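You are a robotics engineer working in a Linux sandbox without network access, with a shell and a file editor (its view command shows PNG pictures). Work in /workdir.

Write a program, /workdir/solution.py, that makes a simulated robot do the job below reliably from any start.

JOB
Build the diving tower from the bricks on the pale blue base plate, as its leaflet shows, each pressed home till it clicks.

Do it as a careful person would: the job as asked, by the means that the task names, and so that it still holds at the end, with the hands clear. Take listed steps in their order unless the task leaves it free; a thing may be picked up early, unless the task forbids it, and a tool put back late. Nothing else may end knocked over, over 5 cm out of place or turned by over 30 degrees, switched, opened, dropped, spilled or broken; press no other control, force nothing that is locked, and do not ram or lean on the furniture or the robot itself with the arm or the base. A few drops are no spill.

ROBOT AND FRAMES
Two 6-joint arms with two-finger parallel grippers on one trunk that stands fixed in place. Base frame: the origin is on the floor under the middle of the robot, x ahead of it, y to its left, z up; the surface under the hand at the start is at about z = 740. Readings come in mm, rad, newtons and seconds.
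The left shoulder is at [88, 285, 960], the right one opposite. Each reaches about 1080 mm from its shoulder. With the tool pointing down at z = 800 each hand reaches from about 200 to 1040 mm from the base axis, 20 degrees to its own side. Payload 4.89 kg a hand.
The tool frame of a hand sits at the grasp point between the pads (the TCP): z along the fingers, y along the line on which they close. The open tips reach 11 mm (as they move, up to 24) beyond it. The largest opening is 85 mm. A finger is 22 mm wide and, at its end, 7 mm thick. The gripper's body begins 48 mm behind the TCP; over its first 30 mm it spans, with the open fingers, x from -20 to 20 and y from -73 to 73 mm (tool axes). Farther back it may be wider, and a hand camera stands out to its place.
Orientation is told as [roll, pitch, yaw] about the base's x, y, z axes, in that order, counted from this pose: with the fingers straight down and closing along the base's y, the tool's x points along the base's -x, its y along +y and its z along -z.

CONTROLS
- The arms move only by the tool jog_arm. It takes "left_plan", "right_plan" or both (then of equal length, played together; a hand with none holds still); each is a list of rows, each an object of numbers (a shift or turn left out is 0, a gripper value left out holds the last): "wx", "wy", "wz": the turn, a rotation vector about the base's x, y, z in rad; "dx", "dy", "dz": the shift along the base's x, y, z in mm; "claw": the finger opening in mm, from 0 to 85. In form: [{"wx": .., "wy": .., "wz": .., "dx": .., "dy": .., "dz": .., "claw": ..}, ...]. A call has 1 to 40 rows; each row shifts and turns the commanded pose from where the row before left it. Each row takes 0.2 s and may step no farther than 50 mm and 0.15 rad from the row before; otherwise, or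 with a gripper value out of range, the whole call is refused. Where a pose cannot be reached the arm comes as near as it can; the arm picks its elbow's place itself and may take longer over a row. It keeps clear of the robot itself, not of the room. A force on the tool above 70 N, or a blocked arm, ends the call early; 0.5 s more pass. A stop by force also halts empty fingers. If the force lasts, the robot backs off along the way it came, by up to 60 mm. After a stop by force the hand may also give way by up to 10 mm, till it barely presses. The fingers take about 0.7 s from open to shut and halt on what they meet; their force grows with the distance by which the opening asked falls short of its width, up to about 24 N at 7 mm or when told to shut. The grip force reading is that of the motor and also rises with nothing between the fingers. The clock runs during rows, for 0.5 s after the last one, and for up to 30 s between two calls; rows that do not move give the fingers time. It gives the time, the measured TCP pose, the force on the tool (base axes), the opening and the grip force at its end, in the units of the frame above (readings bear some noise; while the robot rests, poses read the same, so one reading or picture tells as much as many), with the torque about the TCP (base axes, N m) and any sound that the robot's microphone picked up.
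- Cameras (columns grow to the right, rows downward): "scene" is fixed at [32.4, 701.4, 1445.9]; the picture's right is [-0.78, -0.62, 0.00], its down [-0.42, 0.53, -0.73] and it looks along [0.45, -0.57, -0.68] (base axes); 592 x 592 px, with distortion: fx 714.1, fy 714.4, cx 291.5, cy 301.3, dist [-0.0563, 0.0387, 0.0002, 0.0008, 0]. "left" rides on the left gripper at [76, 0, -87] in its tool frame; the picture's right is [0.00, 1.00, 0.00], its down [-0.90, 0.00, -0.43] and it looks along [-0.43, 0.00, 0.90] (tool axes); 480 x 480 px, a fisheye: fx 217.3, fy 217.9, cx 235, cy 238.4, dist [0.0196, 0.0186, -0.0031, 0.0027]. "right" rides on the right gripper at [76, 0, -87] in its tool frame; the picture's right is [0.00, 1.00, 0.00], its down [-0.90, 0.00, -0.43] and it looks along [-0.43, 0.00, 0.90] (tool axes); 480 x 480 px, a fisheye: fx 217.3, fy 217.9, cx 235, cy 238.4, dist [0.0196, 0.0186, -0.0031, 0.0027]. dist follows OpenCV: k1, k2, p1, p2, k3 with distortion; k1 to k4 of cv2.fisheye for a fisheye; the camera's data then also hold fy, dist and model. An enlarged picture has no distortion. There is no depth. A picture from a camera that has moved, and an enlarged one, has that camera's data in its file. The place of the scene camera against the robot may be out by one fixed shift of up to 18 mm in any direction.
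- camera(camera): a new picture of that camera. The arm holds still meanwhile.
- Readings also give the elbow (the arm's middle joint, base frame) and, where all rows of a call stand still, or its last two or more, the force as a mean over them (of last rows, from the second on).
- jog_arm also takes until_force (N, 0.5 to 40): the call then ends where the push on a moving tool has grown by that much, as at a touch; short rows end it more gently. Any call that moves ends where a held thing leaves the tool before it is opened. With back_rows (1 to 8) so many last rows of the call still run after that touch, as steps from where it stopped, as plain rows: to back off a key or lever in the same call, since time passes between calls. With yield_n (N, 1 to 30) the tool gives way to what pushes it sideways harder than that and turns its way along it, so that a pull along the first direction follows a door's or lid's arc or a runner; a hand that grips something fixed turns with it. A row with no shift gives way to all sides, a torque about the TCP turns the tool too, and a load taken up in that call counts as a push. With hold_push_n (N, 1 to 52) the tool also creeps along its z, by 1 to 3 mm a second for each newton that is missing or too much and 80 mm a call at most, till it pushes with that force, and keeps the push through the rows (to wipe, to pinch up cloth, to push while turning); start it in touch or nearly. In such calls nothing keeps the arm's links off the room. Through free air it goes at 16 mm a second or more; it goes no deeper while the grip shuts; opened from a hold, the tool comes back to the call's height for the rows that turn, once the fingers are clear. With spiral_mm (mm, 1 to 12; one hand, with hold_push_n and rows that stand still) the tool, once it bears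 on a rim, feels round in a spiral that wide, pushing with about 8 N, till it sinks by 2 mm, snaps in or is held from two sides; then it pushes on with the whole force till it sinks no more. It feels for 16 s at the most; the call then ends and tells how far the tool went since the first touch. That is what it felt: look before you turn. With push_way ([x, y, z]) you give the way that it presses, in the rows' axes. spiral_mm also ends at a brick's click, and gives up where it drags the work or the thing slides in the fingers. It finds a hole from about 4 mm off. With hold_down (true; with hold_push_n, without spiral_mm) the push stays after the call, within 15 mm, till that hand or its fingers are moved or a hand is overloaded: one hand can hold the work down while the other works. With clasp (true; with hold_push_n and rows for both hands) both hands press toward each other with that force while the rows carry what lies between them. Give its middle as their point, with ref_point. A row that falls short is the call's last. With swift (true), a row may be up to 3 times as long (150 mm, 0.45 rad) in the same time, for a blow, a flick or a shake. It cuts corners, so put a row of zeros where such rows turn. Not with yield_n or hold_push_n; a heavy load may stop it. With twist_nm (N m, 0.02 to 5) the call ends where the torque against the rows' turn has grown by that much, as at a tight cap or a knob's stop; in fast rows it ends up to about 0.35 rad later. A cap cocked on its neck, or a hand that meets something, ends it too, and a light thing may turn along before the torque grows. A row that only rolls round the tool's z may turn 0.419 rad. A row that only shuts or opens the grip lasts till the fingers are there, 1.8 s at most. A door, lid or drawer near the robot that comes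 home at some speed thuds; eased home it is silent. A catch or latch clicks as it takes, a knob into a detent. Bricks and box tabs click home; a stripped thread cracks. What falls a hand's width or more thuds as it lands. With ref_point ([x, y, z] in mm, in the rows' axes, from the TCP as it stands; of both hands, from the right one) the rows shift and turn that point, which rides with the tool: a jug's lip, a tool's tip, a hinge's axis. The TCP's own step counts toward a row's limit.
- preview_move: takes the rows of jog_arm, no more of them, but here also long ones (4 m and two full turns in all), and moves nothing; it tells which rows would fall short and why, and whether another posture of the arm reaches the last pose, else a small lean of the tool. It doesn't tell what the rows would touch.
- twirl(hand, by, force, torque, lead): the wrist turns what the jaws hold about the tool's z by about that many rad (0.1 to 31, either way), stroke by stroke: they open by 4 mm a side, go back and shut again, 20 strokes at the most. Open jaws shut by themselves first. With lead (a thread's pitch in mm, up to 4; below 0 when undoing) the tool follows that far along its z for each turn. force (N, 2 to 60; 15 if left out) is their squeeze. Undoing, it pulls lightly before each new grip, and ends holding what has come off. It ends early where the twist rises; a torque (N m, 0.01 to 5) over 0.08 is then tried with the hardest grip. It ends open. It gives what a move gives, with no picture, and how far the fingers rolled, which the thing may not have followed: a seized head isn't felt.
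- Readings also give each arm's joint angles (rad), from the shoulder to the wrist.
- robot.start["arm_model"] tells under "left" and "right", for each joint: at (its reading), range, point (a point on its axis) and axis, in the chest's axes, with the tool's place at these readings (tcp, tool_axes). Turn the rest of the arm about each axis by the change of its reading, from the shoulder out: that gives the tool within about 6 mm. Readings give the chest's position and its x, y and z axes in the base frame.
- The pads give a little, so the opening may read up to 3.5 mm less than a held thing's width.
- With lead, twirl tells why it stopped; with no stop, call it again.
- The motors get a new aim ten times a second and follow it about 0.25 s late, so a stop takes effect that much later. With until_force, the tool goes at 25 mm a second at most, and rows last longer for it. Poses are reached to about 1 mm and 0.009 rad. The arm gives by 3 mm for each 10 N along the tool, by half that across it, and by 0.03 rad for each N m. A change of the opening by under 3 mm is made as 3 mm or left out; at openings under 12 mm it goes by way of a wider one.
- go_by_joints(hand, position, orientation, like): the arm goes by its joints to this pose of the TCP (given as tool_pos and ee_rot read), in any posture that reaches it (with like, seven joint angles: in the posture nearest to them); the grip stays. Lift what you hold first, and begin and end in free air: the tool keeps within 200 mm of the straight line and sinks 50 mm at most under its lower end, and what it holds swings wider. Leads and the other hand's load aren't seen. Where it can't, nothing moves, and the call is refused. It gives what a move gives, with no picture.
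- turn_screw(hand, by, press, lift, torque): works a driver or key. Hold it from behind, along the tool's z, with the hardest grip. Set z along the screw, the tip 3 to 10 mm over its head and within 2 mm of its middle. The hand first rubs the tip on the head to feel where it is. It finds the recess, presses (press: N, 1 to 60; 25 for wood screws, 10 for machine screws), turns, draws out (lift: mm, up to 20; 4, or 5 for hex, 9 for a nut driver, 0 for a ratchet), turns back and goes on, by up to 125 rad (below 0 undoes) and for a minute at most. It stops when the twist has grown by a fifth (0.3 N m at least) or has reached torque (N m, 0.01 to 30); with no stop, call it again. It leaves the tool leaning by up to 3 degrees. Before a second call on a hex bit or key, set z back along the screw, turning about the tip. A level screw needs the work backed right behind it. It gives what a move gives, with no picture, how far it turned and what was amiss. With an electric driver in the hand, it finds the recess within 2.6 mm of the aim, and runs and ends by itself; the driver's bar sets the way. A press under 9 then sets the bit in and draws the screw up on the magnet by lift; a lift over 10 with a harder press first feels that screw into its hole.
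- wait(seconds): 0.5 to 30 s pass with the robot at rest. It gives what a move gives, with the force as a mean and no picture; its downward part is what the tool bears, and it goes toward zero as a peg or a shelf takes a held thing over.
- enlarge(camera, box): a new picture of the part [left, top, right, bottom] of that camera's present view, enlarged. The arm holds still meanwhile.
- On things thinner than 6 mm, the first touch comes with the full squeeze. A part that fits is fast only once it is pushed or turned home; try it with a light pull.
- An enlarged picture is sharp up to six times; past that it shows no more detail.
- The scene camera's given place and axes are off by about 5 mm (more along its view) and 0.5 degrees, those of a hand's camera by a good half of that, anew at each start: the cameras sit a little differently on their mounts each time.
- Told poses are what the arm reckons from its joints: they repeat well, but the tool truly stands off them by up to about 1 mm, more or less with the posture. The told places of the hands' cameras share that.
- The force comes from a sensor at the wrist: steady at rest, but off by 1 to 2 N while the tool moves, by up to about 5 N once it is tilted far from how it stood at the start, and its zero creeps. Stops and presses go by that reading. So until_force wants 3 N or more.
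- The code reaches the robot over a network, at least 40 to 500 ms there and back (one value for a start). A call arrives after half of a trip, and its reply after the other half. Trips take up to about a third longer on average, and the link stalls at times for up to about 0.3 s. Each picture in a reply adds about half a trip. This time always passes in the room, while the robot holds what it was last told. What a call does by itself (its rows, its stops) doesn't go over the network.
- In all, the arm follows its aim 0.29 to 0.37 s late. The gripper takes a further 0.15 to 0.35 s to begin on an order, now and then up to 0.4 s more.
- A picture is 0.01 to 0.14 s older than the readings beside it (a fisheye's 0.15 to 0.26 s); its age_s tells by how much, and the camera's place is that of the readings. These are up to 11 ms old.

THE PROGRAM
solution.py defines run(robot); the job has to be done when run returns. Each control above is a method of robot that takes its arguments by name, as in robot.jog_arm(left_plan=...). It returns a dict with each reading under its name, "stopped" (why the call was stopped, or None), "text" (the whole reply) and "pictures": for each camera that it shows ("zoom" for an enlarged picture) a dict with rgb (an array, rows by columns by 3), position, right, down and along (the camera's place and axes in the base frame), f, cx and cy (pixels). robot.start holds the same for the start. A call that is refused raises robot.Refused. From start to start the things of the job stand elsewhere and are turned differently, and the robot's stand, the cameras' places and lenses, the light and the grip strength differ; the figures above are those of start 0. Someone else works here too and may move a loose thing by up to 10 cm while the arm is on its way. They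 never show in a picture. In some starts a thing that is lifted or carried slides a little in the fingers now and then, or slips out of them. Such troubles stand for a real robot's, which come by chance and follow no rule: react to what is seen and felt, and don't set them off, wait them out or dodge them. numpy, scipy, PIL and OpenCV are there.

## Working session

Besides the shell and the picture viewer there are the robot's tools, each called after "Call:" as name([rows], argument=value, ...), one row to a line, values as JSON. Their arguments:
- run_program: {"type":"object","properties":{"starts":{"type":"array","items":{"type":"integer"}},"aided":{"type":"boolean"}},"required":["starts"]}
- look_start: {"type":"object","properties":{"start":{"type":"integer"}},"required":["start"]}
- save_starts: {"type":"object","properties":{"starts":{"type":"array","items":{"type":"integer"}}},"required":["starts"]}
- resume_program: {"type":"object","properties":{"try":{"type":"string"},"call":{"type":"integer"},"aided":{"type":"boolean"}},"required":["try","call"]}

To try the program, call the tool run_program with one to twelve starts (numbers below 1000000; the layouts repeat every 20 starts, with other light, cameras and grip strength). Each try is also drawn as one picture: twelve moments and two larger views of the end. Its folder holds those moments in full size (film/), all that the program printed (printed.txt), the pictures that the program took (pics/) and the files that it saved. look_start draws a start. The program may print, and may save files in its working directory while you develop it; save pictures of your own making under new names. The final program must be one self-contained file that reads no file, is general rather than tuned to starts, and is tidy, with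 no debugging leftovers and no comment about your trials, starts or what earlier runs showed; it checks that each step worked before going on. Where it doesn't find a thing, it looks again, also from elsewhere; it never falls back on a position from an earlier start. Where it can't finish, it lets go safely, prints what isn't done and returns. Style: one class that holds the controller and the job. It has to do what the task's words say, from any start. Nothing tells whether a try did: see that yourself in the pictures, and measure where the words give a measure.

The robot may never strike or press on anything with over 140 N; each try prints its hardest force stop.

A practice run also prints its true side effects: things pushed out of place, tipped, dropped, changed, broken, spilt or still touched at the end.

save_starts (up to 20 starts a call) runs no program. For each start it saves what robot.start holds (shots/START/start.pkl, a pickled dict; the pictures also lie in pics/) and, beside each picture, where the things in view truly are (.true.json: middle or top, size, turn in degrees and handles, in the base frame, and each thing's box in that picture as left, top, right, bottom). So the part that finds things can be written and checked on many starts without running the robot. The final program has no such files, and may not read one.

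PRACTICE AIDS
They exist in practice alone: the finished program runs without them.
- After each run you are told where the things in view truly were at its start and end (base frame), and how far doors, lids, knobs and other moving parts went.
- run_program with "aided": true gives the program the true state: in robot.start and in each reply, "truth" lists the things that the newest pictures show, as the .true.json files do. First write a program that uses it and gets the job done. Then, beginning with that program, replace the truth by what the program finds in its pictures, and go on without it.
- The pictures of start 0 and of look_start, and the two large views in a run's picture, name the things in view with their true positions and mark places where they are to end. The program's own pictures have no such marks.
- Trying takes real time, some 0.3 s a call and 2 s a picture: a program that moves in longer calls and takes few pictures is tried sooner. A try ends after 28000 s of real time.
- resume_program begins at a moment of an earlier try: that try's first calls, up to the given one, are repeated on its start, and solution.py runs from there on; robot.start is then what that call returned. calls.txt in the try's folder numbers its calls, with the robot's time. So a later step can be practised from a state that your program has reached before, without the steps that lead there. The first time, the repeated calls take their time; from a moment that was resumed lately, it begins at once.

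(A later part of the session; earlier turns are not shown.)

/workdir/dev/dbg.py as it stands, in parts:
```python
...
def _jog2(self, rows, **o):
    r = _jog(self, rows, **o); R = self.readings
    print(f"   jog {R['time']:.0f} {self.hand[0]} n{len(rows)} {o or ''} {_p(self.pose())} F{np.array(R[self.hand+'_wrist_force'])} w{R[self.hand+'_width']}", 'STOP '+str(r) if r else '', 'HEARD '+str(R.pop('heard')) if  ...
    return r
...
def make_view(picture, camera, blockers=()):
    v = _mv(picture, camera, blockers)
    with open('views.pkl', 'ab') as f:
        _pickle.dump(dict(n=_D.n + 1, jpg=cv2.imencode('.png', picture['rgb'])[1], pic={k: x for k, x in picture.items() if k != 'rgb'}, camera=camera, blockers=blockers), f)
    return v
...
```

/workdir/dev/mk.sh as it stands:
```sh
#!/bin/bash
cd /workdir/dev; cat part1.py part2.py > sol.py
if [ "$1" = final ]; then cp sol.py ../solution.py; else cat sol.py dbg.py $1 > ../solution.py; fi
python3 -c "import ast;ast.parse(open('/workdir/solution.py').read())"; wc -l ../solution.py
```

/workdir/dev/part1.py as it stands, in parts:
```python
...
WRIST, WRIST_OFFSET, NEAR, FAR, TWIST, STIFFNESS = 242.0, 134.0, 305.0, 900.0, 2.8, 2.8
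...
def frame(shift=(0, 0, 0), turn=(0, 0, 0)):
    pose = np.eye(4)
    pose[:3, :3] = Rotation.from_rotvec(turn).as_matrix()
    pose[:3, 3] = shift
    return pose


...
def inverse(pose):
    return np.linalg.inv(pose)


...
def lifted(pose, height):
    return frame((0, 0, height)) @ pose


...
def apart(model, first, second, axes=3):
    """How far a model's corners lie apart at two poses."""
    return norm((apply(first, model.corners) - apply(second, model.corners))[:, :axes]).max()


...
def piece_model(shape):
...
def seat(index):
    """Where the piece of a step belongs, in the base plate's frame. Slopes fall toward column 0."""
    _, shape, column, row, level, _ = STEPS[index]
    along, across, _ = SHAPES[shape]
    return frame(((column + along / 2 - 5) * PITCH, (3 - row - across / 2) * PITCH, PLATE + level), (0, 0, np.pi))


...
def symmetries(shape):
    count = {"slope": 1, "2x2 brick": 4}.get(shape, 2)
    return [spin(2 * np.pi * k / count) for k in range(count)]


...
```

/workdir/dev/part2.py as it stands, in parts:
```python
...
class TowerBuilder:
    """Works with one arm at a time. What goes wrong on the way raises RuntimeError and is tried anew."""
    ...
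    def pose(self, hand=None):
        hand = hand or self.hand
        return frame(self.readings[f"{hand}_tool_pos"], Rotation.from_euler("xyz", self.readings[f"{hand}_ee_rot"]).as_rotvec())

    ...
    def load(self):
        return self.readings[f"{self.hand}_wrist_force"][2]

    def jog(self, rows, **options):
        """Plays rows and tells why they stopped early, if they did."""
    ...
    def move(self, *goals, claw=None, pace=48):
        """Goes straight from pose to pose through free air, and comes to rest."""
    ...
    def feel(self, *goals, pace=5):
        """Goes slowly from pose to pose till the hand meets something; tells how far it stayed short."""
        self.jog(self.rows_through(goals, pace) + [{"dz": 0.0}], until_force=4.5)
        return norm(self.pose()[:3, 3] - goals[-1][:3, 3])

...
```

Call:
run_program(starts=[20,21], aided=true)

```text
start 20: the program ran to its end; ended at 469 s after 403 calls; force stops 0; side effects: none; picture: runs/009_start20/film.png
truly, at the start (base frame, mm): light blue base plate middle [442.0, 85.0, 751.0], turned 151.0 degrees; white two-by-four brick middle [301.0, 21.0, 758.0], turned -121.0 degrees; red two-by-four brick middle [455.0, 437.0, 752.0], turned 73.0 degrees; white two-by-four brick middle [611.0, 375.0, 752.0], turned 82.0 degrees; yellow two-by-six building plate middle [447.0, 311.0, 751.0], turned -90.0 degrees; red two-by-two sloped brick middle [602.0, 119.0, 756.0], turned 145.0 degrees; red two-by-four brick middle [367.0, -221.0, 758.0], turned 147.0 degrees; yellow two-by-six building plate middle [291.0, -110.0, 751.0], turned -102.0 degrees; orange two-by-three building plate middle [517.0, -226.0, 751.0], turned 92.0 degrees; green two-by-two brick middle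 [368.0, 221.0, 758.0], turned -180.0 degrees; green two-by-two sloped brick middle [405.0, -122.0, 758.0], turned 46.0 degrees; diving tower leaflet middle [783.0, 61.0, 873.0], turned -90.0 degrees; brick work board middle [440.0, 70.0, 743.0], turned -90.0 degrees; tower staircase middle [575.0, -450.0, 775.0], turned -90.0 degrees
truly, at the end (base frame, mm): light blue base plate middle [441.0, 82.0, 751.0], turned 152.0 degrees; white two-by-four brick middle [468.0, 31.0, 764.0], turned 152.0 degrees; red two-by-four brick middle [498.0, 88.0, 764.0], turned -28.0 degrees; white two-by-four brick middle [468.0, 32.0, 803.0], turned 152.0 degrees; yellow two-by-six building plate middle [454.0, 39.0, 815.0], turned 152.0 degrees; red two-by-two sloped brick middle [482.0, 24.0, 828.0], turned -28.0 degrees; red two-by-four brick middle [468.0, 31.0, 783.0], turned 152.0 degrees; yellow two-by-six building plate middle [484.0, 95.0, 777.0], turned -28.0 degrees; orange two-by-three building plate middle [407.0, 137.0, 758.0], turned 152.0 degrees; green two-by-two brick middle [369.0, 84.0, 764.0], turned 152.0 degrees; green two-by-two sloped brick middle [369.0, 84.0, 783.0], turned -29.0 degrees
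5 [440.3  82.2 746.5] h151.8 t0.7 OFF -0.77 0.33 25.82 rot [ 0.3 -0.2  0.1] apart 1.04
   jog 450 l n4 {'until_force': 4.5} [368.7  84.6 808.2] h-27.8 t1.0 F[ 0.8 -0.4  0. ] w31.6  
 measure #155 (0.9s): green slope 0.72 [368.7  83.9 780.8] h-28.3 t1.0 moved 0.17
 track_held #155 (0.9s): [  0.3  -0.1 -27.5] h-0.5 t0.1
 track_tower #156 (0.1s): 0.66 [440.1  82.3 746.4] h151.8 t0.7 OFF 0.42 -0.78 8.53 rot [-0.3 -0.1 -0.1] apart 0.84
   jog 453 l n3 {'until_force': 4.5} [369.2  85.4 809.4] h-27.8 t0.5 F[ 0.3 -0.8 -0.4] w31.6  
 measure #157 (0.0s): green slope 0.73 [369.3  84.9 781.9] h-28.3 t0.5 moved 0.03
 track_held #157 (0.0s): [  0.3  -0.1 -27.5] h-0.5 t0.1
 track_tower #158 (0.1s): 0.66 [440.3  82.3 746.5] h151.8 t0.7 OFF 0.35 0.35 9.58 rot [ 0.2 -0.1 -0.1] apart 0.60
   jog 454 l n3 {'until_force': 4.5} [368.2  85.1 808.3] h-27.8 t0.7 F[ 0.4 -0.3 -0.4] w31.6  
 measure #159 (0.0s): green slope 0.73 [368.1  84.8 781. ] h-28.2 t0.5 moved 0.21
 track_held #159 (0.0s): [  0.2  -0.1 -27.3] h-0.4 t0.2
 track_tower #160 (0.1s): 0.67 [440.4  82.3 746.6] h151.8 t0.6 OFF -0.81 -0.35 8.60 rot [ 0.1  0.4 -0. ] apart 0.87
   jog 456 l n3 {'until_force': 4.5} [369.1  84.8 809.2] h-27.3 t1.0 F[ 0.9 -0.6 -0.3] w31.6  
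 measure #161 (0.0s): green slope 0.72 [369.   84.7 782.3] h-27.1 t0.4 moved 0.96
 track_held #161 (0.0s): [ -0.1   0.3 -26.9] h0.2 t0.7
 track_tower #162 (0.1s): 0.66 [440.3  82.4 746.4] h151.8 t0.6 OFF 0.05 -0.07 10.15 rot [ 0.3 -0.2  1.1] apart 0.49
   jog 458 l n9 {'until_force': 4.5} [369.2  84.9 802.2] h-28.3 t0.9 F[ 1.2 -0.6 -0.8] w31.6 STOP stopped in row 8 (left hand): the force on the tool changed by as much as was asked; the commanded pose now lies on the row's line, as far along as the tool got 
   jog 460 l n4  [369.2  84.6 799.2] h-28.5 t0.7 F[-4.6  2.7 19.3] w31.6  HEARD click
   jog 461 l n2  [369.2  84.7 799.2] h-28.6 t0.9 F[-0.4  0.4  5.6] w31.6  
   jog 462 l n2  [369.2  84.8 799.3] h-28.6 t1.0 F[ 0.8 -0.3  0.6] w31.6  
   jog 463 l n1  [369.2  84.8 799.3] h-28.6 t1.0 F[ 0.5 -0.3  0.6] w36.3  
   jog 465 l n5  [368.8  85.3 839.7] h-28.6 t1.0 F[ 0.9 -0.5 -1. ] w36.3  
 measure #163 (0.0s): green slope 0.84 [368.9  84.7 772.2] h-28.7 t0.3 moved 0.40
 track_tower #164 (0.1s): 0.65 [440.   82.4 746.4] h151.7 t0.6 OFF 0.30 0.02 -0.30 rot [ 0.3 -0.1 -0.4] apart 0.43
Step 11: the green slope is home.
   jog 469 l n16  [ 479.9  419.4 1300.4] h0.0 t0.4 F[ 0.2 -0.7 -0.9] w85.0  
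The diving tower is built.
 build #164 (46.1s): real 714 sim 469.3

start 21: the program ran to its end; ended at 484 s after 386 calls; force stops 0; side effects: none; picture: runs/009_start21/film.png
truly, at the start (base frame, mm): light blue base plate middle [451.0, -30.0, 751.0], turned -89.0 degrees; white two-by-four brick middle [445.0, -240.0, 758.0], turned 164.0 degrees; red two-by-four brick middle [418.0, 336.0, 752.0], turned 171.0 degrees; white two-by-four brick middle [516.0, 275.0, 757.0], turned 84.0 degrees; yellow two-by-six building plate middle [341.0, 56.0, 751.0], turned -122.0 degrees; red two-by-two sloped brick middle [556.0, -1.0, 758.0], turned -15.0 degrees; red two-by-four brick middle [311.0, -251.0, 758.0], turned 9.0 degrees; yellow two-by-six building plate middle [284.0, -150.0, 750.0], turned -109.0 degrees; orange two-by-three building plate middle [558.0, -279.0, 751.0], turned 175.0 degrees; green two-by-two brick middle [463.0, 177.0, 758.0], turned -47.0 degrees; green two-by-two sloped brick middle [506.0, -401.0, 752.0], turned 33.0 degrees; tower staircase middle [575.0, -550.0, 775.0], turned -90.0 degrees; water chute middle [738.0, -617.0, 788.0], turned -90.0 degrees; beaded lane line middle [675.0, -625.0, 763.0], turned -90.0 degrees; diving tower leaflet middle [767.0, 28.0, 873.0], turned -78.0 degrees; wooden parts holder middle [710.0, -625.0, 784.0], turned -90.0 degrees
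truly, at the end (base frame, mm): light blue base plate middle [453.0, -29.0, 751.0], turned -90.0 degrees; white two-by-four brick middle [421.0, -77.0, 764.0], turned -90.0 degrees; red two-by-four brick middle [485.0, -77.0, 764.0], turned -90.0 degrees; white two-by-four brick middle [422.0, -77.0, 803.0], turned 90.0 degrees; yellow two-by-six building plate middle [485.0, -61.0, 777.0], turned 90.0 degrees; red two-by-two sloped brick middle [422.0, -93.0, 828.0], turned -90.0 degrees; red two-by-four brick middle [421.0, -77.0, 783.0], turned -90.0 degrees; yellow two-by-six building plate middle [422.0, -61.0, 815.0], turned -90.0 degrees; orange two-by-three building plate middle [485.0, 27.0, 758.0], turned -90.0 degrees; green two-by-two brick middle [421.0, 35.0, 764.0], turned -90.0 degrees; green two-by-two sloped brick middle [421.0, 35.0, 783.0], turned -90.0 degrees
 0.3  0.4 -0.1] w46.0  
   jog 447 r n2  [ 506.2 -401.5  800.1] h33.2 t0.9 F[ 0.5  0.5 -0.7] w46.0  
 measure #142 (0.0s): green slope 0.92 [ 506.7 -401.2  740.3] h33.3 t0.7 moved 0.38
   jog 449 r n8 {'until_force': 4.5} [ 506.3 -401.4  772.8] h33.2 t0.5 F[0.6 0.7 0.2] w46.0  
   jog 450 r n3 {'until_force': 4.5} [ 507.1 -401.6  769.1] h33.2 t0.5 F[0.7 0.  0.1] w46.0  
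   jog 453 r n1  [ 507.  -401.5  769.1] h33.2 t0.6 F[ 1.   0.1 -0.2] w31.7  
   jog 454 r n4  [ 507.1 -401.6  803.7] h33.2 t0.6 F[ 0.8  0.6 -0.6] w31.7  
 measure #143 (0.0s): green slope 0.76 [ 507.3 -401.6  774.9] h33.6 t0.8 moved 0.72
 track_held #143 (0.0s): [ -0.2  -0.1 -28.8] h0.4 t0.2
   jog 456 r n4  [ 507.  -401.4  890.2] h33.2 t0.6 F[ 0.7  0.  -0.6] w31.7  
   jog 463 r n32  [423.3  35.9 889.6] h-89.9 t1.0 F[ 0.5  0.4 -0.3] w31.7  
   jog 465 r n4  [422.   35.3 826.7] h-89.8 t0.4 F[0.4 0.6 0.4] w31.7  
 measure #144 (0.1s): green slope 0.72 [422.   36.  798.3] h-88.9 t0.5 moved 0.76
 track_held #144 (0.1s): [ -0.5   0.1 -28.4] h0.9 t0.5
 track_tower #145 (0.2s): 0.71 [453.1 -27.9 746.9] h90.4 t0.7 OFF 0.30 0.86 26.00 rot [0.8 0.9 0.7] apart 1.33
   jog 467 r n4 {'until_force': 4.5} [421.1  35.5 809.8] h-90.7 t1.1 F[0.4 0.8 0.3] w31.7  
 measure #146 (0.9s): green slope 0.70 [420.8  35.8 781.4] h-89.7 t0.5 moved 0.08
 track_held #146 (0.9s): [ -0.5   0.2 -28.4] h1.0 t0.6
 track_tower #147 (0.1s): 0.72 [453.2 -27.9 746.9] h90.4 t0.7 OFF 0.29 -0.24 9.08 rot [ 0.1  0.2 -0.1] apart 0.36
   jog 470 r n7 {'until_force': 4.5} [421.5  35.8 803.5] h-90.6 t1.1 F[ 0.9  0.9 -0.1] w31.7 STOP stopped in row 6 (right hand): the force on the tool changed by as much as was asked; the commanded pose now lies on the row's line, as far along as the tool got 
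   jog 472 r n4  [421.3  36.2 800.5] h-90.6 t0.8 F[-1.  -0.2 11.9] w31.7  HEARD click
   jog 473 r n2  [421.4  36.2 800.5] h-90.6 t0.8 F[ 0.  -0.4  7.3] w31.7  
   jog 474 r n2  [421.4  36.2 800.5] h-90.6 t1.0 F[ 0.9 -0.4  3.7] w31.7  
   jog 476 r n1  [421.8  35.8 799.6] h-90.6 t1.0 F[1.4 0.2 0.2] w37.2  
   jog 477 r n5  [421.3  36.  839.7] h-90.6 t1.0 F[ 0.4  0.3 -0.5] w37.2  
 measure #148 (0.0s): green slope 0.87 [420.9  35.4 771.5] h-89.8 t1.0 moved 1.34
 track_tower #149 (0.1s): 0.72 [452.9 -28.  746.9] h90.3 t0.7 OFF 0.48 0.08 -0.85 rot [ 0.1 -0.5 -0.2] apart 0.55
Step 11: the green slope is home.
   jog 484 r n28  [ 481.3 -420.6 1298.6] h0.0 t0.2 F[ 0.9  1.1 -0.6] w85.3  
The diving tower is built.
 build #149 (46.4s): real 704 sim 484.2
```

View /workdir/runs/009_start20/film.png

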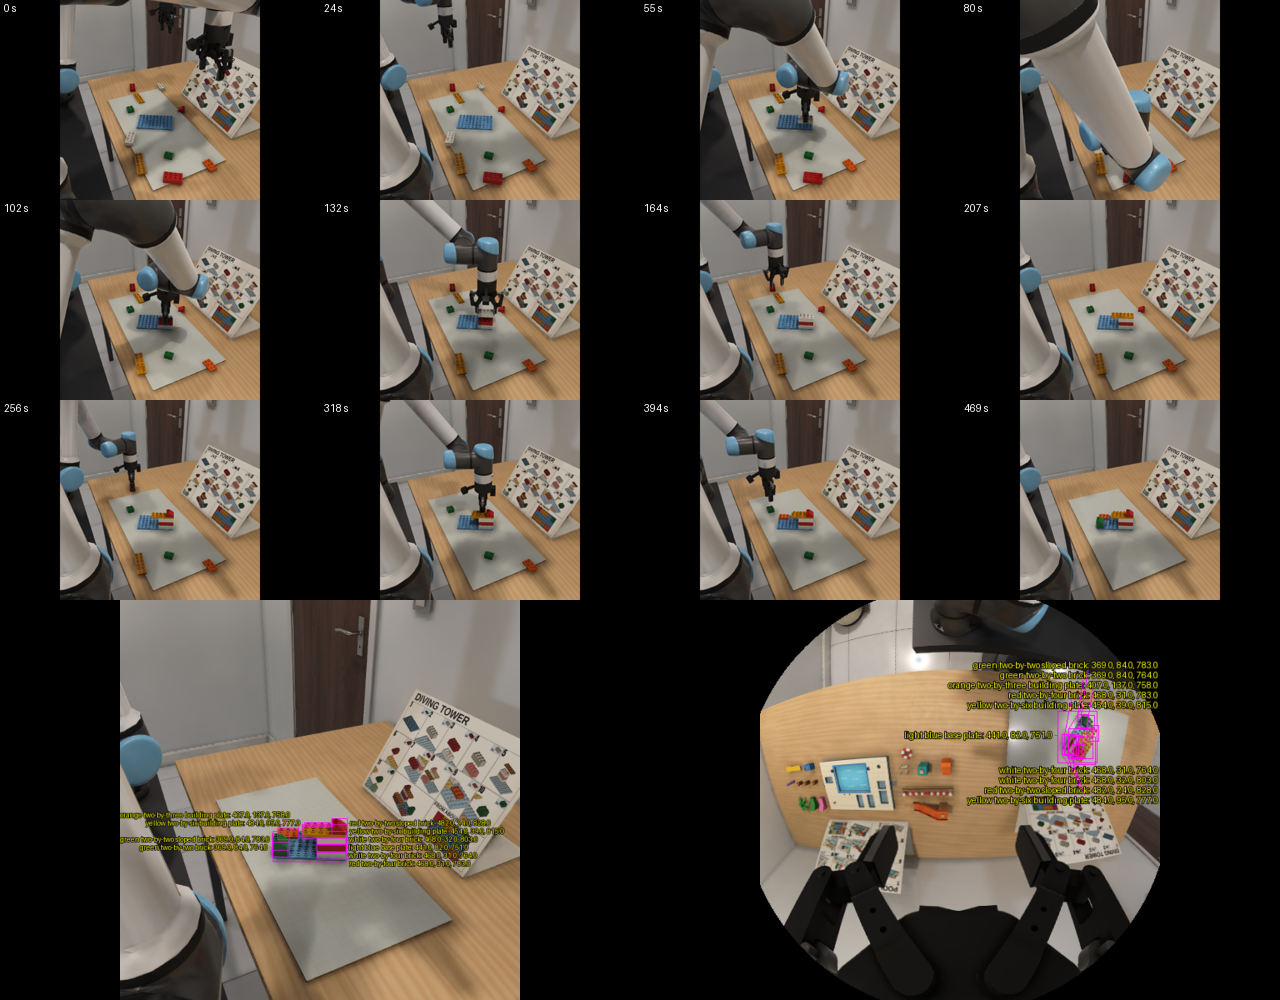

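```bash
cd /workdir/runs; ls 009_start20; du -sh 009_start20; for s in 20 21; do grep -E "calibrate|survey|search_|choose|plan|Step|Trying|HEARD|press_from|put_aside|NONE" 009_start$s/printed.txt | cut -c1-130 | awk '!/ plan /||!seen[$4 $5 $6 $7 $NF]++' | grep -v " plan " ; done
```

```text
calls.txt
film
film.png
pics
printed.txt
solution.py
views.pkl
114M	009_start20
 calibrate #1 (0.2s): left [-79.5  -0.5  86.1] 0.80
 search_plate #3 (0.7s): [441.3  84.7 746.9] h-29.1 t0.1 0.91
 calibrate #3 (0.0s): left [-79.5  -0.5  86.1] 0.80
 calibrate #19 (0.0s): left [-79.5  -0.5  86.1] 0.80
 calibrate #23 (0.2s): right [-76.6  -0.7  88.6] 0.79
 survey #32 (14.3s): missing {} loose 10
 choose_end #32 (3.2s): [441.3  84.7 746.9] h150.9 t0.1
   jog 66 r n4  [468.8  34.1 784.3] h-29.0 t0.9 F[-5.9 -4.6 24.9] w31.6  HEARD click
Step 2: the white 2x4 brick is home.
   jog 102 r n4  [468.   34.8 802.9] h-28.8 t0.3 F[-6.7 -5.6 27.1] w31.6  HEARD click
Step 3: the red 2x4 brick is home.
   jog 156 l n4  [470.9  32.6 837.9] h61.3 t0.7 F[-5.8  4.6 28.7] w0.0  HEARD click
 press_from_above #67 (0.0s): done
Step 4: the white 2x4 brick is home.
   jog 197 l n4  [469.8  34.1 835.6] h-28.7 t0.7 F[-4.6  4.  25.3] w31.6  HEARD click
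Step 5: the yellow 2x6 plate is home.
   jog 237 r n4  [487.6  21.9 846.1] h151.8 t10.7 F[-2.3 -2.6 13. ] w31.6  HEARD click
Step 6: the red slope is home.
   jog 280 l n4  [500.1  88.7 778.5] h-118.0 t0.1 F[-5.6  3.7 24.9] w63.6  HEARD click
Step 7: the red 2x4 brick is home.
   jog 338 l n4  [498.6  88.5 806. ] h-28.0 t0.1 F[-3.1  1.8 17.7] w0.0  HEARD click
 press_from_above #121 (0.1s): done
Step 8: the yellow 2x6 plate is home.
   jog 386 l n4  [406.1 137.1 786.5] h-28.2 t0.2 F[-6.5  3.3 32.9] w0.0  HEARD click
 press_from_above #132 (0.0s): done
Step 9: the orange 2x3 plate is home.
   jog 419 l n4  [369.1  84.7 784. ] h-28.2 t0.3 F[ 2.  -2.1 10.3] w31.6  HEARD click
Step 10: the green 2x2 brick is home.
   jog 460 l n4  [369.2  84.6 799.2] h-28.5 t0.7 F[-4.6  2.7 19.3] w31.6  HEARD click
Step 11: the green slope is home.
 calibrate #1 (0.2s): left [-76.3   2.1  86.1] 0.84
 search_plate #3 (0.6s): [449.7 -30.5 747.8] h90.8 t0.2 0.82
 calibrate #3 (0.0s): left [-76.3   2.1  86.1] 0.84
 calibrate #21 (0.0s): left [-76.3   2.1  86.1] 0.84
 calibrate #25 (0.2s): right [-76.8   0.6  86.3] 0.80
 survey #36 (15.1s): missing {} loose 10
 choose_end #36 (4.8s): [449.7 -30.5 747.8] h90.8 t0.2
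   jog 67 r n4  [419.3 -77.4 784.5] h90.7 t0.7 F[-5.9 -3.8 25.5] w31.7  HEARD click
Step 2: the white 2x4 brick is home.
   jog 106 l n4  [419.8 -77.5 803.8] h-89.3 t0.5 F[-5.5  6.4 28.5] w31.7  HEARD click
Step 3: the red 2x4 brick is home.
   jog 137 l n4  [420.4 -77.9 823.7] h-89.4 t0.7 F[-2.9  5.7 23.6] w31.7  HEARD click
Step 4: the white 2x4 brick is home.
   jog 170 l n4  [420.4 -77.3 836.2] h-89.5 t1.2 F[-5.1  6.3 26. ] w31.7  HEARD click
Step 5: the yellow 2x6 plate is home.
   jog 200 l n4  [421.5 -94.3 845.6] h-89.4 t0.7 F[-1.3  1.5 10.4] w31.7  HEARD click
Step 6: the red slope is home.
   jog 242 l n4  [483.9 -77.4 779. ] h0.6 t0.3 F[-3.4  3.8 24.6] w63.7  HEARD click
Step 7: the red 2x4 brick is home.
   jog 313 l n4  [485.6 -76.4 806.9] h-89.8 t0.4 F[-3.5  4.2 17.6] w0.0  HEARD click
 press_from_above #110 (0.1s): done
Step 8: the yellow 2x6 plate is home.
   jog 368 r n4  [485.8  26.9 786.2] h90.2 t0.2 F[-4.1 -5.4 29. ] w0.0  HEARD click
 press_from_above #123 (0.0s): done
Step 9: the orange 2x3 plate is home.
 press_from_above #136 (0.1s): done
   jog 433 r n4  [423.   36.  799.5] h90.7 t0.6 F[-2.8 -2.  24.5] w0.0  HEARD click
 press_from_above #138 (0.0s): done
Step 10: the green 2x2 brick is home.
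   jog 472 r n4  [421.3  36.2 800.5] h-90.6 t0.8 F[-1.  -0.2 11.9] w31.7  HEARD click
Step 11: the green slope is home.
```

```bash
cd /workdir/runs; df -h /workdir | tail -1; sed -i 's/STOP stopped in row \([0-9]*\) ([a-z]* hand): the force on the tool changed.*got/TOUCH\1/; s/{.until_force.: 4.5}/uf/' 009_*/printed.txt; awk '/Step 3/,/Step 4/' 009_start20/printed.txt | tail -42 | cut -c1-170; echo; awk '/Step 7/,/Step 8/' 009_start20/printed.txt | tail -48 | cut -c1-170
```

```text
/dev/vda        252G  2.2G   79G   3% /
   jog 121 l n8 uf [611.1 374.8 771.7] h-8.1 t0.7 F[ 0.2  0.1 -0.3] w77.2  
   jog 122 l n3 uf [609.5 375.4 766.9] h-7.6 t0.3 F[ 1.  -0.4 -0.4] w77.2  
   jog 124 l n1  [609.5 375.4 767. ] h-7.6 t0.3 F[ 0.9 -0.4 -0.4] w63.6  
   jog 126 l n4  [609.3 375.  802. ] h-7.6 t0.3 F[-0.2 -0.1 -0.4] w63.6  
 measure #59 (0.1s): white 2x4 brick 0.76 [610.5 374.8 775.8] h82.3 t0.3 moved 0.72
 track_held #59 (0.1s): [  1.1  -0.  -26.2] h89.9 t0.4
   jog 127 l n2  [609.7 375.3 814.3] h-7.6 t0.3 F[ 0.   0.  -0.3] w63.6  
   jog 132 l n22  [468.5  32.1 843. ] h60.7 t0.3 F[ 0.5  0.2 -0.4] w63.6  
 measure #60 (0.0s): white 2x4 brick 0.77 [468.9  33.  816.7] h150.6 t0.6 moved 0.23
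 track_held #60 (0.0s): [  1.1   0.  -26.3] h89.8 t0.3
 track_tower #61 (0.2s): 0.66 [441.4  84.6 746.2] h151.3 t0.6 OFF -0.89 0.73 25.35 rot [-0.1 -0.3 -0.7] apart 1.45
   jog 134 l n4 uf [467.9  33.5 826.4] h61.8 t0.2 F[ 0.8 -0.5  0.5] w63.6  
 measure #62 (0.0s): white 2x4 brick 0.78 [468.3  34.4 800.2] h151.7 t0.4 moved 0.07
 track_held #62 (0.0s): [  1.1  -0.  -26.2] h89.8 t0.3
 track_tower #63 (0.1s): 0.68 [441.7  84.6 746.3] h151.3 t0.6 OFF 0.39 -0.23 8.57 rot [-0.2 -0.3  0.3] apart 0.72
   jog 136 l n3 uf [468.1  33.6 826.6] h61.3 t0.6 F[ 0.  -0.8 -0.2] w63.6  
 measure #64 (0.0s): white 2x4 brick 0.78 [468.6  34.2 800.4] h151.2 t0.9 moved 0.03
 track_held #64 (0.0s): [  1.1  -0.  -26.2] h89.8 t0.3
 track_tower #65 (0.1s): 0.69 [441.6  84.8 746.4] h151.3 t0.6 OFF -0.04 -0.11 8.73 rot [ 0.3  0.3 -0.1] apart 0.36
   jog 138 l n7 uf [468.3  32.5 822. ] h61.3 t0.3 F[ 0.8 -0.3  0.3] w63.6 TOUCH6 
   jog 139 l n4  [468.8  32.1 821.7] h61.4 t0.1 F[-0.9 -0.2 18.1] w63.6  
   jog 141 l n4  [468.8  31.9 821.8] h61.3 t0.4 F[-4.   2.7 32.8] w63.6  
   jog 142 l n4  [468.9  31.7 817. ] h61.3 t0.4 F[-4.7  4.1 37.5] w63.6  
   jog 143 l n2  [469.   31.6 817.1] h61.3 t0.4 F[ 2.1 -0.7 11.8] w63.6  
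   jog 144 l n2  [468.6  32.5 817. ] h61.3 t0.4 F[ 1.6 -1.1  3.8] w63.6  
   jog 146 l n1  [468.5  32.6 817. ] h61.3 t0.4 F[ 0.8 -0.1 -0.1] w68.2  
   jog 148 l n5  [467.9  33.2 855.6] h61.3 t0.4 F[ 0.  -0.4 -0.3] w68.2  
 measure #66 (0.0s): white 2x4 brick 0.84 [470.1  33.1 795.3] h151.4 t0.6 moved 4.84
 track_tower #67 (0.1s): 0.66 [443.2  83.5 746.8] h151.5 t0.6 OFF 0.09 -0.08 3.28 rot [-0.4  0.4 -0.1] apart 0.27
   jog 150 l n2  [470.   33.  863.8] h61.8 t0.6 F[ 0.1 -1.1 -0.5] w0.0  
   jog 152 l n5 uf [470.5  33.8 846.5] h61.3 t0.7 F[ 0.   0.  -0.6] w0.0  
   jog 153 l n5 uf [470.4  32.9 841.4] h61.3 t0.7 F[ 1.  -0.4 -0.4] w0.0 TOUCH5 
   jog 155 l n4  [471.3  32.7 840.2] h61.3 t0.7 F[-1.8  1.1 16.4] w0.0  
   jog 156 l n4  [470.9  32.6 837.9] h61.3 t0.7 F[-5.8  4.6 28.7] w0.0  HEARD click
   jog 157 l n2  [471.   32.6 838. ] h61.3 t0.6 F[0.8 0.5 9.4] w0.0  
   jog 158 l n2  [471.   32.6 838.1] h61.3 t0.6 F[ 1.8 -0.3  4.5] w0.0  
   jog 160 l n3  [470.9  32.6 851.3] h61.3 t0.6 F[ 0.  -0.2 -1.1] w0.0  
   jog 161 l n2  [469.9  34.  884.1] h61.3 t0.6 F[ 0.3  0.  -1. ] w40.2  
 press_from_above #67 (0.0s): done
 measure #68 (0.0s): white 2x4 brick 0.86 [470.1  32.8 791.9] h151.5 t0.1 moved 3.74
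 track_tower #69 (0.1s): 0.75 [443.3  83.5 746.7] h151.4 t0.4 OFF -0.03 -0.06 0.04 rot [-0.2 -0.2  0. ] apart 0.10
Step 4: the white 2x4 brick is home.

 measure #112 (0.0s): yellow 2x6 plate 0.83 [ 291.6 -109.4  746.1] h77.4 t0.5 moved 0.48
   jog 299 l n8 uf [ 292.6 -109.6  776.8] h-102.6 t0.8 F[ 0.2 -0.4 -0.5] w45.6  
   jog 301 l n4 uf [ 291.6 -109.   771. ] h-102.6 t0.6 F[ 0.4  0.1 -0.3] w45.6  
   jog 302 l n1  [ 291.6 -109.1  771.1] h-102.6 t0.6 F[ 0.5  0.2 -0.2] w31.6  
   jog 304 l n4  [ 291.6 -109.3  805.6] h-102.6 t0.6 F[ 0.8 -1.2 -0.9] w31.6  
 measure #113 (0.0s): yellow 2x6 plate 0.72 [ 291.3 -109.7  780.9] h77.3 t0.4 moved 0.57
 track_held #113 (0.0s): [  0.3  -0.  -24.7] h179.9 t0.3
   jog 305 l n4  [ 291.5 -108.8  891. ] h-102.6 t0.6 F[ 0.6 -0.8 -1.4] w31.6  
   jog 308 l n12  [486.7  95.6 889.2] h-27.9 t0.3 F[ 0.3 -0.3 -0.4] w31.6  
   jog 310 l n4  [485.4  96.7 831.7] h-28.0 t0.3 F[ 0.6 -0.1 -0.7] w31.6  
 measure #114 (0.5s): yellow 2x6 plate 0.70 [485.2  96.4 807.1] h151.9 t0.6 moved 0.43
 track_held #114 (0.5s): [  0.1  -0.2 -24.6] h179.9 t0.3
 track_tower #115 (0.3s): 0.73 [441.5  82.8 746.9] h151.9 t0.4 OFF 0.11 -0.35 35.00 rot [ 0.1 -0.2 -0. ] apart 0.57
   jog 313 l n5 uf [485.2  96.6 806. ] h-28.0 t0.4 F[ 0.4 -0.2 -0.3] w31.6  
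 measure #116 (0.7s): yellow 2x6 plate 0.69 [485.   96.3 781.5] h151.9 t0.7 moved 0.15
 track_held #116 (0.7s): [  0.   -0.2 -24.5] h179.9 t0.3
 track_tower #117 (0.1s): 0.70 [441.4  82.6 746.9] h151.9 t0.4 OFF 0.20 -0.48 9.36 rot [ 0.3 -0.1 -0. ] apart 0.60
   jog 315 l n3 uf [485.   95.9 805.1] h-28.0 t0.4 F[ 0.3 -0.3 -0.7] w31.6  
 measure #118 (0.7s): yellow 2x6 plate 0.70 [484.9  95.6 780.7] h151.9 t0.4 moved 0.18
 track_held #118 (0.7s): [ -0.1  -0.2 -24.4] h179.9 t0.3
 track_tower #119 (0.1s): 0.69 [441.6  82.7 746.8] h151.9 t0.4 OFF -0.04 0.37 8.56 rot [ 0.1  0.2 -0. ] apart 0.36
   jog 318 l n7 uf [485.   95.9 800.3] h-27.9 t0.2 F[ 0.6 -0.8 -0.4] w31.6 TOUCH6 
   jog 320 l n4  [484.8  95.9 798.1] h-28.0 t0.2 F[-4.   1.8 15.4] w31.6  
   jog 321 l n4  [485.1  95.8 796.1] h-28.0 t0.3 F[-6.9  3.7 29.2] w31.6  
   jog 323 l n4  [485.7  95.2 793.3] h-28.0 t0.2 F[-6.3  3.5 39.7] w31.6  
   jog 324 l n2  [485.7  95.2 793.3] h-28.0 t0.2 F[ 1.5 -1.2  9.3] w31.6  
   jog 325 l n2  [485.7  95.2 793.3] h-28.0 t0.2 F[ 0.6 -0.8  7.3] w31.6  
   jog 326 l n2  [484.8  95.7 793.3] h-28.0 t0.2 F[0.2 0.  2.5] w31.6  
   jog 327 l n1  [485.1  95.9 792.5] h-28.0 t0.1 F[0.  0.7 0.8] w36.3  
   jog 329 l n5  [484.5  96.1 832.7] h-27.9 t0.2 F[ 0.9 -0.1 -0.8] w36.7  
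 measure #120 (0.1s): yellow 2x6 plate 0.81 [483.7  96.1 773.2] h151.9 t1.9 moved 6.30
 track_tower #121 (0.1s): 0.71 [440.5  82.8 747. ] h152.0 t0.4 OFF 0.18 0.19 0.90 rot [ 0.7  1.8 -0.1] apart 0.46
   jog 330 l n2  [485.   96.  845.2] h-27.9 t0.2 F[ 0.8 -0.4 -0.9] w36.7  
   jog 332 l n2  [498.6  88.7 844.8] h-27.9 t0.5 F[ 0.  -0.5 -0.4] w0.0  
   jog 333 l n2  [498.6  88.9 831.4] h-28.4 t0.7 F[ 0.5  0.  -0.2] w0.0  
   jog 335 l n5 uf [497.6  89.2 813.7] h-28.0 t0.3 F[ 0.5 -0.3 -0.6] w0.0  
   jog 336 l n5 uf [498.5  88.8 807.3] h-28.0 t0.3 F[ 0.7 -0.4 -0.4] w0.0 TOUCH5 
   jog 338 l n4  [498.6  88.5 806. ] h-28.0 t0.1 F[-3.1  1.8 17.7] w0.0  HEARD click
   jog 339 l n2  [498.7  88.5 806. ] h-27.9 t0.1 F[-1.   0.5  7.7] w0.0  
   jog 340 l n2  [498.7  88.5 806.1] h-28.0 t0.2 F[ 0.1 -0.1  2.8] w0.0  
   jog 342 l n3  [498.8  88.6 819.4] h-28.0 t0.2 F[ 0.7 -0.5 -0.6] w0.0  
   jog 343 l n3  [498.5  88.7 875.4] h-28.0 t0.2 F[ 0.4 -0.2 -0.5] w0.0  
   jog 344 l n2  [498.4  88.7 875.4] h-28.0 t0.2 F[ 0.2 -0.3 -0.4] w40.2  
   jog 345 l n2  [498.1  89.  850.8] h-28.0 t0.9 F[ 0.8 -0.7 -0.4] w40.2  
 press_from_above #121 (0.1s): done
 measure #122 (0.0s): yellow 2x6 plate 0.80 [483.8  95.7 772.4] h151.8 t1.4 moved 2.57
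 track_tower #123 (0.1s): 0.75 [440.7  82.6 746.6] h151.9 t0.4 OFF 0.32 0.26 0.54 rot [ 1.  -0.2 -0.1] apart 0.50
Step 8: the yellow 2x6 plate is home.
```

```bash
cd /workdir/runs; awk '/Step 9/,/Step 10/' 009_start21/printed.txt | tail -56 | cut -c1-170; echo;  awk '/Step 8/,/Step 9/' 009_start21/printed.txt | tail -52 | cut -c1-170
```

```text
   jog 384 r n4 uf [464.  177.6 777.8] h132.8 t0.9 F[0.9 0.1 0.3] w46.0  
   jog 385 r n1  [464.  177.7 777.9] h132.8 t0.9 F[0.9 0.3 0.5] w31.7  
   jog 387 r n4  [463.7 177.6 813.1] h132.8 t0.9 F[ 0.6  1.1 -0.7] w31.7  
 measure #128 (0.1s): green 2x2 brick 0.82 [463.8 178.1 781.3] h133.1 t0.4 moved 1.11
 track_held #128 (0.1s): [ -0.1  -0.1 -31.8] h0.3 t0.5
   jog 389 r n9  [419.9  34.  814.8] h90.2 t0.6 F[ 0.5  1.4 -0.3] w31.7  
   jog 390 r n2  [420.9  33.7 809.7] h90.3 t0.6 F[0.5 0.7 0.1] w31.7  
 measure #129 (0.0s): green 2x2 brick 0.83 [421.   34.  778.1] h90.6 t0.8 moved 0.30
 track_held #129 (0.0s): [ -0.1  -0.1 -31.6] h0.3 t0.4
 track_tower #130 (0.3s): 0.70 [453.3 -29.3 745.9] h90.6 t0.5 OFF -0.17 -0.26 25.11 rot [ 0.2 -0.2  0. ] apart 0.62
   jog 393 r n4 uf [420.3  35.  793.4] h90.3 t0.7 F[0.8 0.7 0.3] w31.7  
 measure #131 (0.0s): green 2x2 brick 0.81 [420.8  35.2 761.8] h90.5 t0.6 moved 0.14
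 track_held #131 (0.0s): [ -0.1  -0.2 -31.6] h0.2 t0.3
 track_tower #132 (0.1s): 0.72 [453.3 -29.5 746. ] h90.6 t0.5 OFF 1.14 -0.05 8.81 rot [-0.4 -0.1 -0.1] apart 1.09
   jog 395 r n3 uf [420.4  34.4 793.7] h90.3 t0.2 F[0.5 0.  0.1] w31.7  
 measure #133 (0.0s): green 2x2 brick 0.81 [420.5  34.5 762.1] h90.6 t0.6 moved 0.16
 track_held #133 (0.0s): [ -0.1  -0.1 -31.6] h0.3 t0.5
 track_tower #134 (0.1s): 0.72 [453.5 -29.4 746.1] h90.6 t0.5 OFF 0.26 0.41 8.98 rot [0.3 0.1 0. ] apart 0.44
   jog 397 r n7 uf [420.8  33.4 788.6] h90.3 t0.2 F[0.7 0.4 0.3] w31.7 TOUCH6 
   jog 398 r n4  [420.7  33.3 788.4] h90.4 t0.9 F[-3.7 -3.7 19.3] w31.7  
   jog 400 r n4  [420.9  33.3 788.2] h90.5 t0.9 F[-8.2 -7.3 36.4] w31.7  
   jog 402 r n4  [421.1  33.8 787.8] h90.3 t0.5 F[-7.2 -7.5 43.9] w31.7  
   jog 403 r n2  [421.2  34.  787.7] h90.3 t0.5 F[-1.8 -1.6 13.3] w31.7  
   jog 404 r n2  [421.1  33.8 787.7] h90.4 t0.6 F[0.4 1.9 4.7] w31.7  
   jog 406 r n1  [421.   33.8 787.8] h90.3 t0.3 F[ 0.3  0.3 -0.3] w37.2  
   jog 408 r n5  [420.6  33.2 825.3] h90.3 t0.3 F[ 0.4  0.5 -0.6] w37.2  
 measure #135 (0.0s): green 2x2 brick 0.89 [421.4  33.9 756.7] h90.7 t1.5 moved 1.16
 track_tower #136 (0.1s): 0.70 [453.4 -28.9 746. ] h90.5 t0.5 OFF -0.77 -0.43 3.73 rot [-0.9 -0.9  0.2] apart 1.16
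   jog 409 r n2  [421.   34.3 825.4] h90.3 t0.3 F[ 0.7  0.2 -0.3] w0.0  
   jog 411 r n5 uf [421.2  34.6 807.9] h90.3 t0.6 F[0.6 0.5 0. ] w0.0  
   jog 412 r n5 uf [421.7  34.4 803.9] h90.8 t1.0 F[0.3 0.6 0.3] w0.0 TOUCH4 
   jog 414 r n4  [421.7  34.5 803.7] h90.8 t0.7 F[-3.6 -3.5 19.2] w0.0  
   jog 416 r n4  [421.7  34.6 803.6] h90.8 t0.7 F[-6.9 -6.3 33.4] w0.0  
   jog 417 r n4  [421.8  34.8 803.5] h90.8 t0.7 F[-9.3 -9.  46.6] w0.0  
   jog 419 r n4  [421.9  34.9 803.5] h90.8 t0.6 F[ -8.4 -11.2  55.7] w0.0  
   jog 420 r n2  [422.   34.9 803.6] h90.8 t0.7 F[-0.5 -1.8 18.7] w0.0  
   jog 421 r n2  [421.9  34.9 803.8] h90.8 t0.8 F[1.7 1.  6.8] w0.0  
   jog 422 r n2  [421.8  34.9 803.8] h90.8 t0.9 F[0.  0.6 2.4] w0.0  
   jog 424 r n3  [421.5  34.2 817.8] h90.8 t0.9 F[ 0.5  0.4 -0.5] w0.0  
   jog 425 r n2  [421.   34.7 844.9] h90.3 t0.5 F[ 1.1  0.6 -0.4] w40.0  
 press_from_above #136 (0.1s): done
 measure #137 (0.0s): green 2x2 brick 0.89 [422.   34.6 756.7] h90.8 t1.7 moved 0.97
 track_tower #138 (0.1s): 0.70 [454.2 -28.3 746. ] h90.4 t0.6 OFF -0.82 -0.24 3.60 rot [-1.1 -1.   0.4] apart 1.29
   jog 426 r n2  [422.   34.6 825.6] h90.3 t0.5 F[0.5 0.6 0.5] w0.0  
   jog 428 r n5 uf [422.3  35.6 807.2] h90.7 t0.8 F[0.9 0.4 0. ] w0.0  
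   jog 430 r n5 uf [422.4  35.  803.9] h90.7 t0.7 F[0.5 0.7 0.7] w0.0 TOUCH5 
   jog 431 r n4  [423.4  34.9 803.7] h90.7 t0.7 F[-1.4 -3.8 19.3] w0.0  
   jog 433 r n4  [423.   36.  799.5] h90.7 t0.6 F[-2.8 -2.  24.5] w0.0  HEARD click
   jog 434 r n2  [423.1  36.  799.6] h90.7 t0.7 F[-0.7  1.5 10. ] w0.0  
   jog 435 r n2  [423.   35.7 799.8] h90.8 t0.8 F[0.9 2.2 2.7] w0.0  
   jog 436 r n3  [422.6  34.8 813.3] h90.7 t0.7 F[ 0.2  0.3 -0.6] w0.0  
   jog 437 r n2  [421.6  35.1 845.7] h90.7 t0.7 F[ 0.3  0.8 -0.7] w40.0  
 press_from_above #138 (0.0s): done
 measure #139 (0.0s): green 2x2 brick 0.87 [421.6  36.  752.8] h90.4 t0.8 moved 4.58
 track_tower #140 (0.1s): 0.69 [453.9 -28.2 746.2] h90.4 t0.6 OFF 0.43 -0.10 -0.50 rot [-0.4 -0.3  0. ] apart 0.45
Step 10: the green 2x2 brick is home.

Step 8: the yellow 2x6 plate is home.
 plan #112 (0.0s): orange 2x3 plate right grip [ 0.   0.  25.1] h0.0 t0.0 open 45.5 cost 3.0
   jog 323 l n2  [485.3 -76.3 875.4] h-89.8 t0.5 F[ 0.2  0.  -0.1] w40.0  
   jog 327 l n18  [ 480.8  419.8 1300. ] h0.2 t0.3 F[ 0.4  0.1 -0.2] w84.8  
   jog 330 r n14  [ 560.5 -279.6  835.6] h-4.7 t0.5 F[ 0.7  0.2 -0.3] w45.2  
 measure #113 (0.0s): orange 2x3 plate 0.91 [ 558.9 -279.   746.3] h-4.6 t0.4 moved 2.34
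 plan #113 (0.0s): orange 2x3 plate right grip [ 0.   0.  25.1] h0.0 t0.0 open 45.5 cost 0.0
   jog 332 r n2  [ 558.5 -278.9  815.2] h-4.1 t0.7 F[1.2 0.3 0.5] w45.2  
   jog 333 r n2  [ 558.5 -278.7  803.4] h-4.7 t0.2 F[0.6 0.8 0. ] w45.2  
 measure #114 (0.0s): orange 2x3 plate 0.91 [ 558.4 -278.9  746.3] h-4.5 t0.6 moved 0.47
   jog 336 r n8 uf [ 557.4 -279.1  776.8] h-4.6 t0.7 F[ 0.4  0.7 -0.1] w45.2  
   jog 337 r n4 uf [ 559.1 -278.6  770.9] h-4.6 t0.7 F[ 0.1  0.4 -0.1] w45.2  
   jog 339 r n1  [ 559.1 -278.6  770.8] h-4.7 t0.7 F[ 0.2  0.5 -0.4] w31.7  
   jog 340 r n4  [ 558.7 -278.6  806.2] h-4.7 t0.7 F[ 0.9  1.  -0.7] w31.7  
 measure #115 (0.0s): orange 2x3 plate 0.82 [ 558.4 -278.9  781.4] h-4.5 t1.0 moved 0.63
 track_held #115 (0.0s): [ -0.5  -0.2 -24.8] h0.2 t0.5
   jog 342 r n2  [ 558.6 -278.6  830. ] h-4.7 t0.7 F[ 0.6  0.2 -0.5] w31.7  
   jog 345 r n15  [484.5  28.  829.8] h90.3 t0.3 F[ 0.5  0.  -0.2] w31.7  
   jog 347 r n3  [484.3  28.6 803.8] h89.8 t0.4 F[1.1 0.5 0.5] w31.7  
 measure #116 (0.0s): orange 2x3 plate 0.84 [484.5  27.9 779.1] h90.0 t0.2 moved 0.16
 track_held #116 (0.0s): [ -0.5  -0.2 -24.7] h0.2 t0.3
 track_tower #117 (0.2s): 0.70 [453.1 -29.3 746.1] h90.5 t0.4 OFF 1.05 0.21 26.46 rot [-0.2  0.4 -0.5] apart 1.15
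   jog 349 r n4 uf [484.5  26.9 786.1] h90.3 t0.4 F[0.8 0.6 0.5] w31.7  
 measure #118 (0.0s): orange 2x3 plate 0.83 [484.5  26.1 761.8] h90.5 t0.6 moved 0.68
 track_held #118 (0.0s): [ -0.9  -0.1 -24.3] h0.2 t0.2
 track_tower #119 (0.1s): 0.68 [453.2 -29.6 745.9] h90.5 t0.3 OFF -0.51 0.28 9.28 rot [ 0.5  0.2 -0. ] apart 0.63
   jog 351 r n3 uf [484.2  27.9 786.5] h90.3 t0.2 F[0.6 0.  0.3] w31.7  
 measure #120 (0.0s): orange 2x3 plate 0.84 [484.4  27.1 762.2] h90.5 t0.1 moved 0.07
 track_held #120 (0.0s): [ -0.9  -0.1 -24.3] h0.2 t0.3
 track_tower #121 (0.1s): 0.69 [452.7 -29.6 746.1] h90.5 t0.3 OFF 0.45 -0.14 9.40 rot [ 0.1  0.3 -0. ] apart 0.47
   jog 353 r n7 uf [484.2  27.1 780.5] h90.3 t0.7 F[1.2 0.8 0.5] w31.7 TOUCH6 
   jog 355 r n4  [484.2  27.1 780.4] h90.3 t0.7 F[-0.7 -0.7  7. ] w31.7  
   jog 356 r n2  [484.2  27.2 780.4] h90.3 t0.7 F[ 0.1 -0.2  5. ] w31.7  
   jog 358 r n1  [484.2  27.2 780.4] h90.3 t0.7 F[1.1 0.5 0.2] w36.4  
   jog 359 r n5  [484.1  26.8 818.4] h90.3 t0.7 F[ 0.5  0.5 -0.8] w36.4  
 measure #122 (0.0s): orange 2x3 plate 0.89 [484.7  26.6 756. ] h90.5 t0.5 moved 0.38
 track_tower #123 (0.1s): 0.73 [453.3 -29.6 745.9] h90.5 t0.5 OFF 0.09 0.13 3.46 rot [-0.2 -0.1  0.1] apart 0.18
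   jog 361 r n2  [484.8  26.7 815.2] h90.3 t0.4 F[ 0.7  0.6 -0.3] w0.0  
   jog 362 r n2  [484.8  25.7 812.3] h90.8 t0.7 F[ 1.   0.4 -0.2] w0.0  
   jog 364 r n5 uf [485.1  26.5 793.8] h90.3 t0.5 F[1.3 0.4 0.4] w0.0  
   jog 365 r n5 uf [485.2  27.  789.9] h90.3 t0.5 F[0.8 0.5 1.3] w0.0 TOUCH4 
   jog 367 r n4  [486.4  27.1 787.9] h90.3 t0.3 F[ 0.  -1.3 13. ] w0.0  
   jog 368 r n4  [485.8  26.9 786.2] h90.2 t0.2 F[-4.1 -5.4 29. ] w0.0  HEARD click
   jog 370 r n2  [485.9  26.9 786.5] h90.3 t0.3 F[-1.9 -2.1 12.7] w0.0  
   jog 371 r n2  [485.8  27.1 786.8] h90.3 t0.3 F[-0.1 -0.6  5. ] w0.0  
   jog 372 r n3  [485.7  26.7 800.2] h90.3 t0.3 F[ 0.5  0.1 -0.5] w0.0  
   jog 373 r n2  [485.4  26.7 814.5] h90.3 t0.3 F[ 0.8  1.2 -0.6] w0.0  
   jog 374 r n2  [484.4  26.9 832.1] h90.8 t0.7 F[ 1.   0.7 -0.7] w40.0  
 press_from_above #123 (0.0s): done
 measure #124 (0.0s): orange 2x3 plate 0.90 [484.7  27.2 752.9] h90.6 t0.5 moved 3.26
 track_tower #125 (0.1s): 0.75 [453.1 -29.3 745.8] h90.5 t0.5 OFF 0.26 0.01 0.39 rot [-0.1 -0.1  0.1] apart 0.30
Step 9: the orange 2x3 plate is home.
```

```bash
cd /workdir/dev; python3 - <<'E'
s=open('dbg.py').read()
s=s.replace("""'STOP '+str(r) if r else ''""","""('TOUCH' if 'as much as was asked' in str(r) else 'STOP '+str(r)) if r else ''""").replace("{o or ''}","{'uf' if list(o)==['until_force'] else o or ''}")
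s=s.replace("jpg=cv2.imencode('.png', picture['rgb'])[1], ","")
open('dbg.py','w').write(s)
E
cat > x_spiral.py <<'E'

_rng = np.random.default_rng()
def _press(self, forces):
    if self.held:
        off = _rng.choice([0, 0.8, 1.3, 2.0]); a = _rng.uniform(0, 6.3)
        if off:
            p = frame((off*np.cos(a), off*np.sin(a), 0)) @ self.pose()
            self.move(lifted(self.pose(), 3), lifted(p, 3), pace=5); self.feel(lifted(p, -4), pace=2)
        m = piece_model(self.held.shape); pose = self.pose() @ self.held.pose
        home = min((self.plate @ seat(self.built) @ t for t in symmetries(self.held.shape)), key=lambda o: apart(m, o, pose))
        print('  XOFF step', self.built + 2, (inverse(home) @ pose)[:3, 3].round(2).tolist(), round(apart(m, home, pose, 2), 2))
    t = self.readings['time']; r = _time.time()
    self.jog([{'dz': 0.0}], hold_push_n=max(forces[-1] - 8, 10), spiral_mm=2.5, push_way=[0, 0, -1])
    print('  XRES', self.clicked, round(self.readings['time'] - t, 1), round(_time.time() - r), self.readings['text'][-420:].replace('\n', ' | '))
    for _ in range(4):
        if self.load() > 5:
            self.jog([{"dz": (self.load() - 2) / STIFFNESS / 2.4}] * 2)
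TowerBuilder.press = _press
E
./mk.sh x_spiral.py; rm -f ../runs/009*/views.pkl
```

```text
1144 ../solution.py
```

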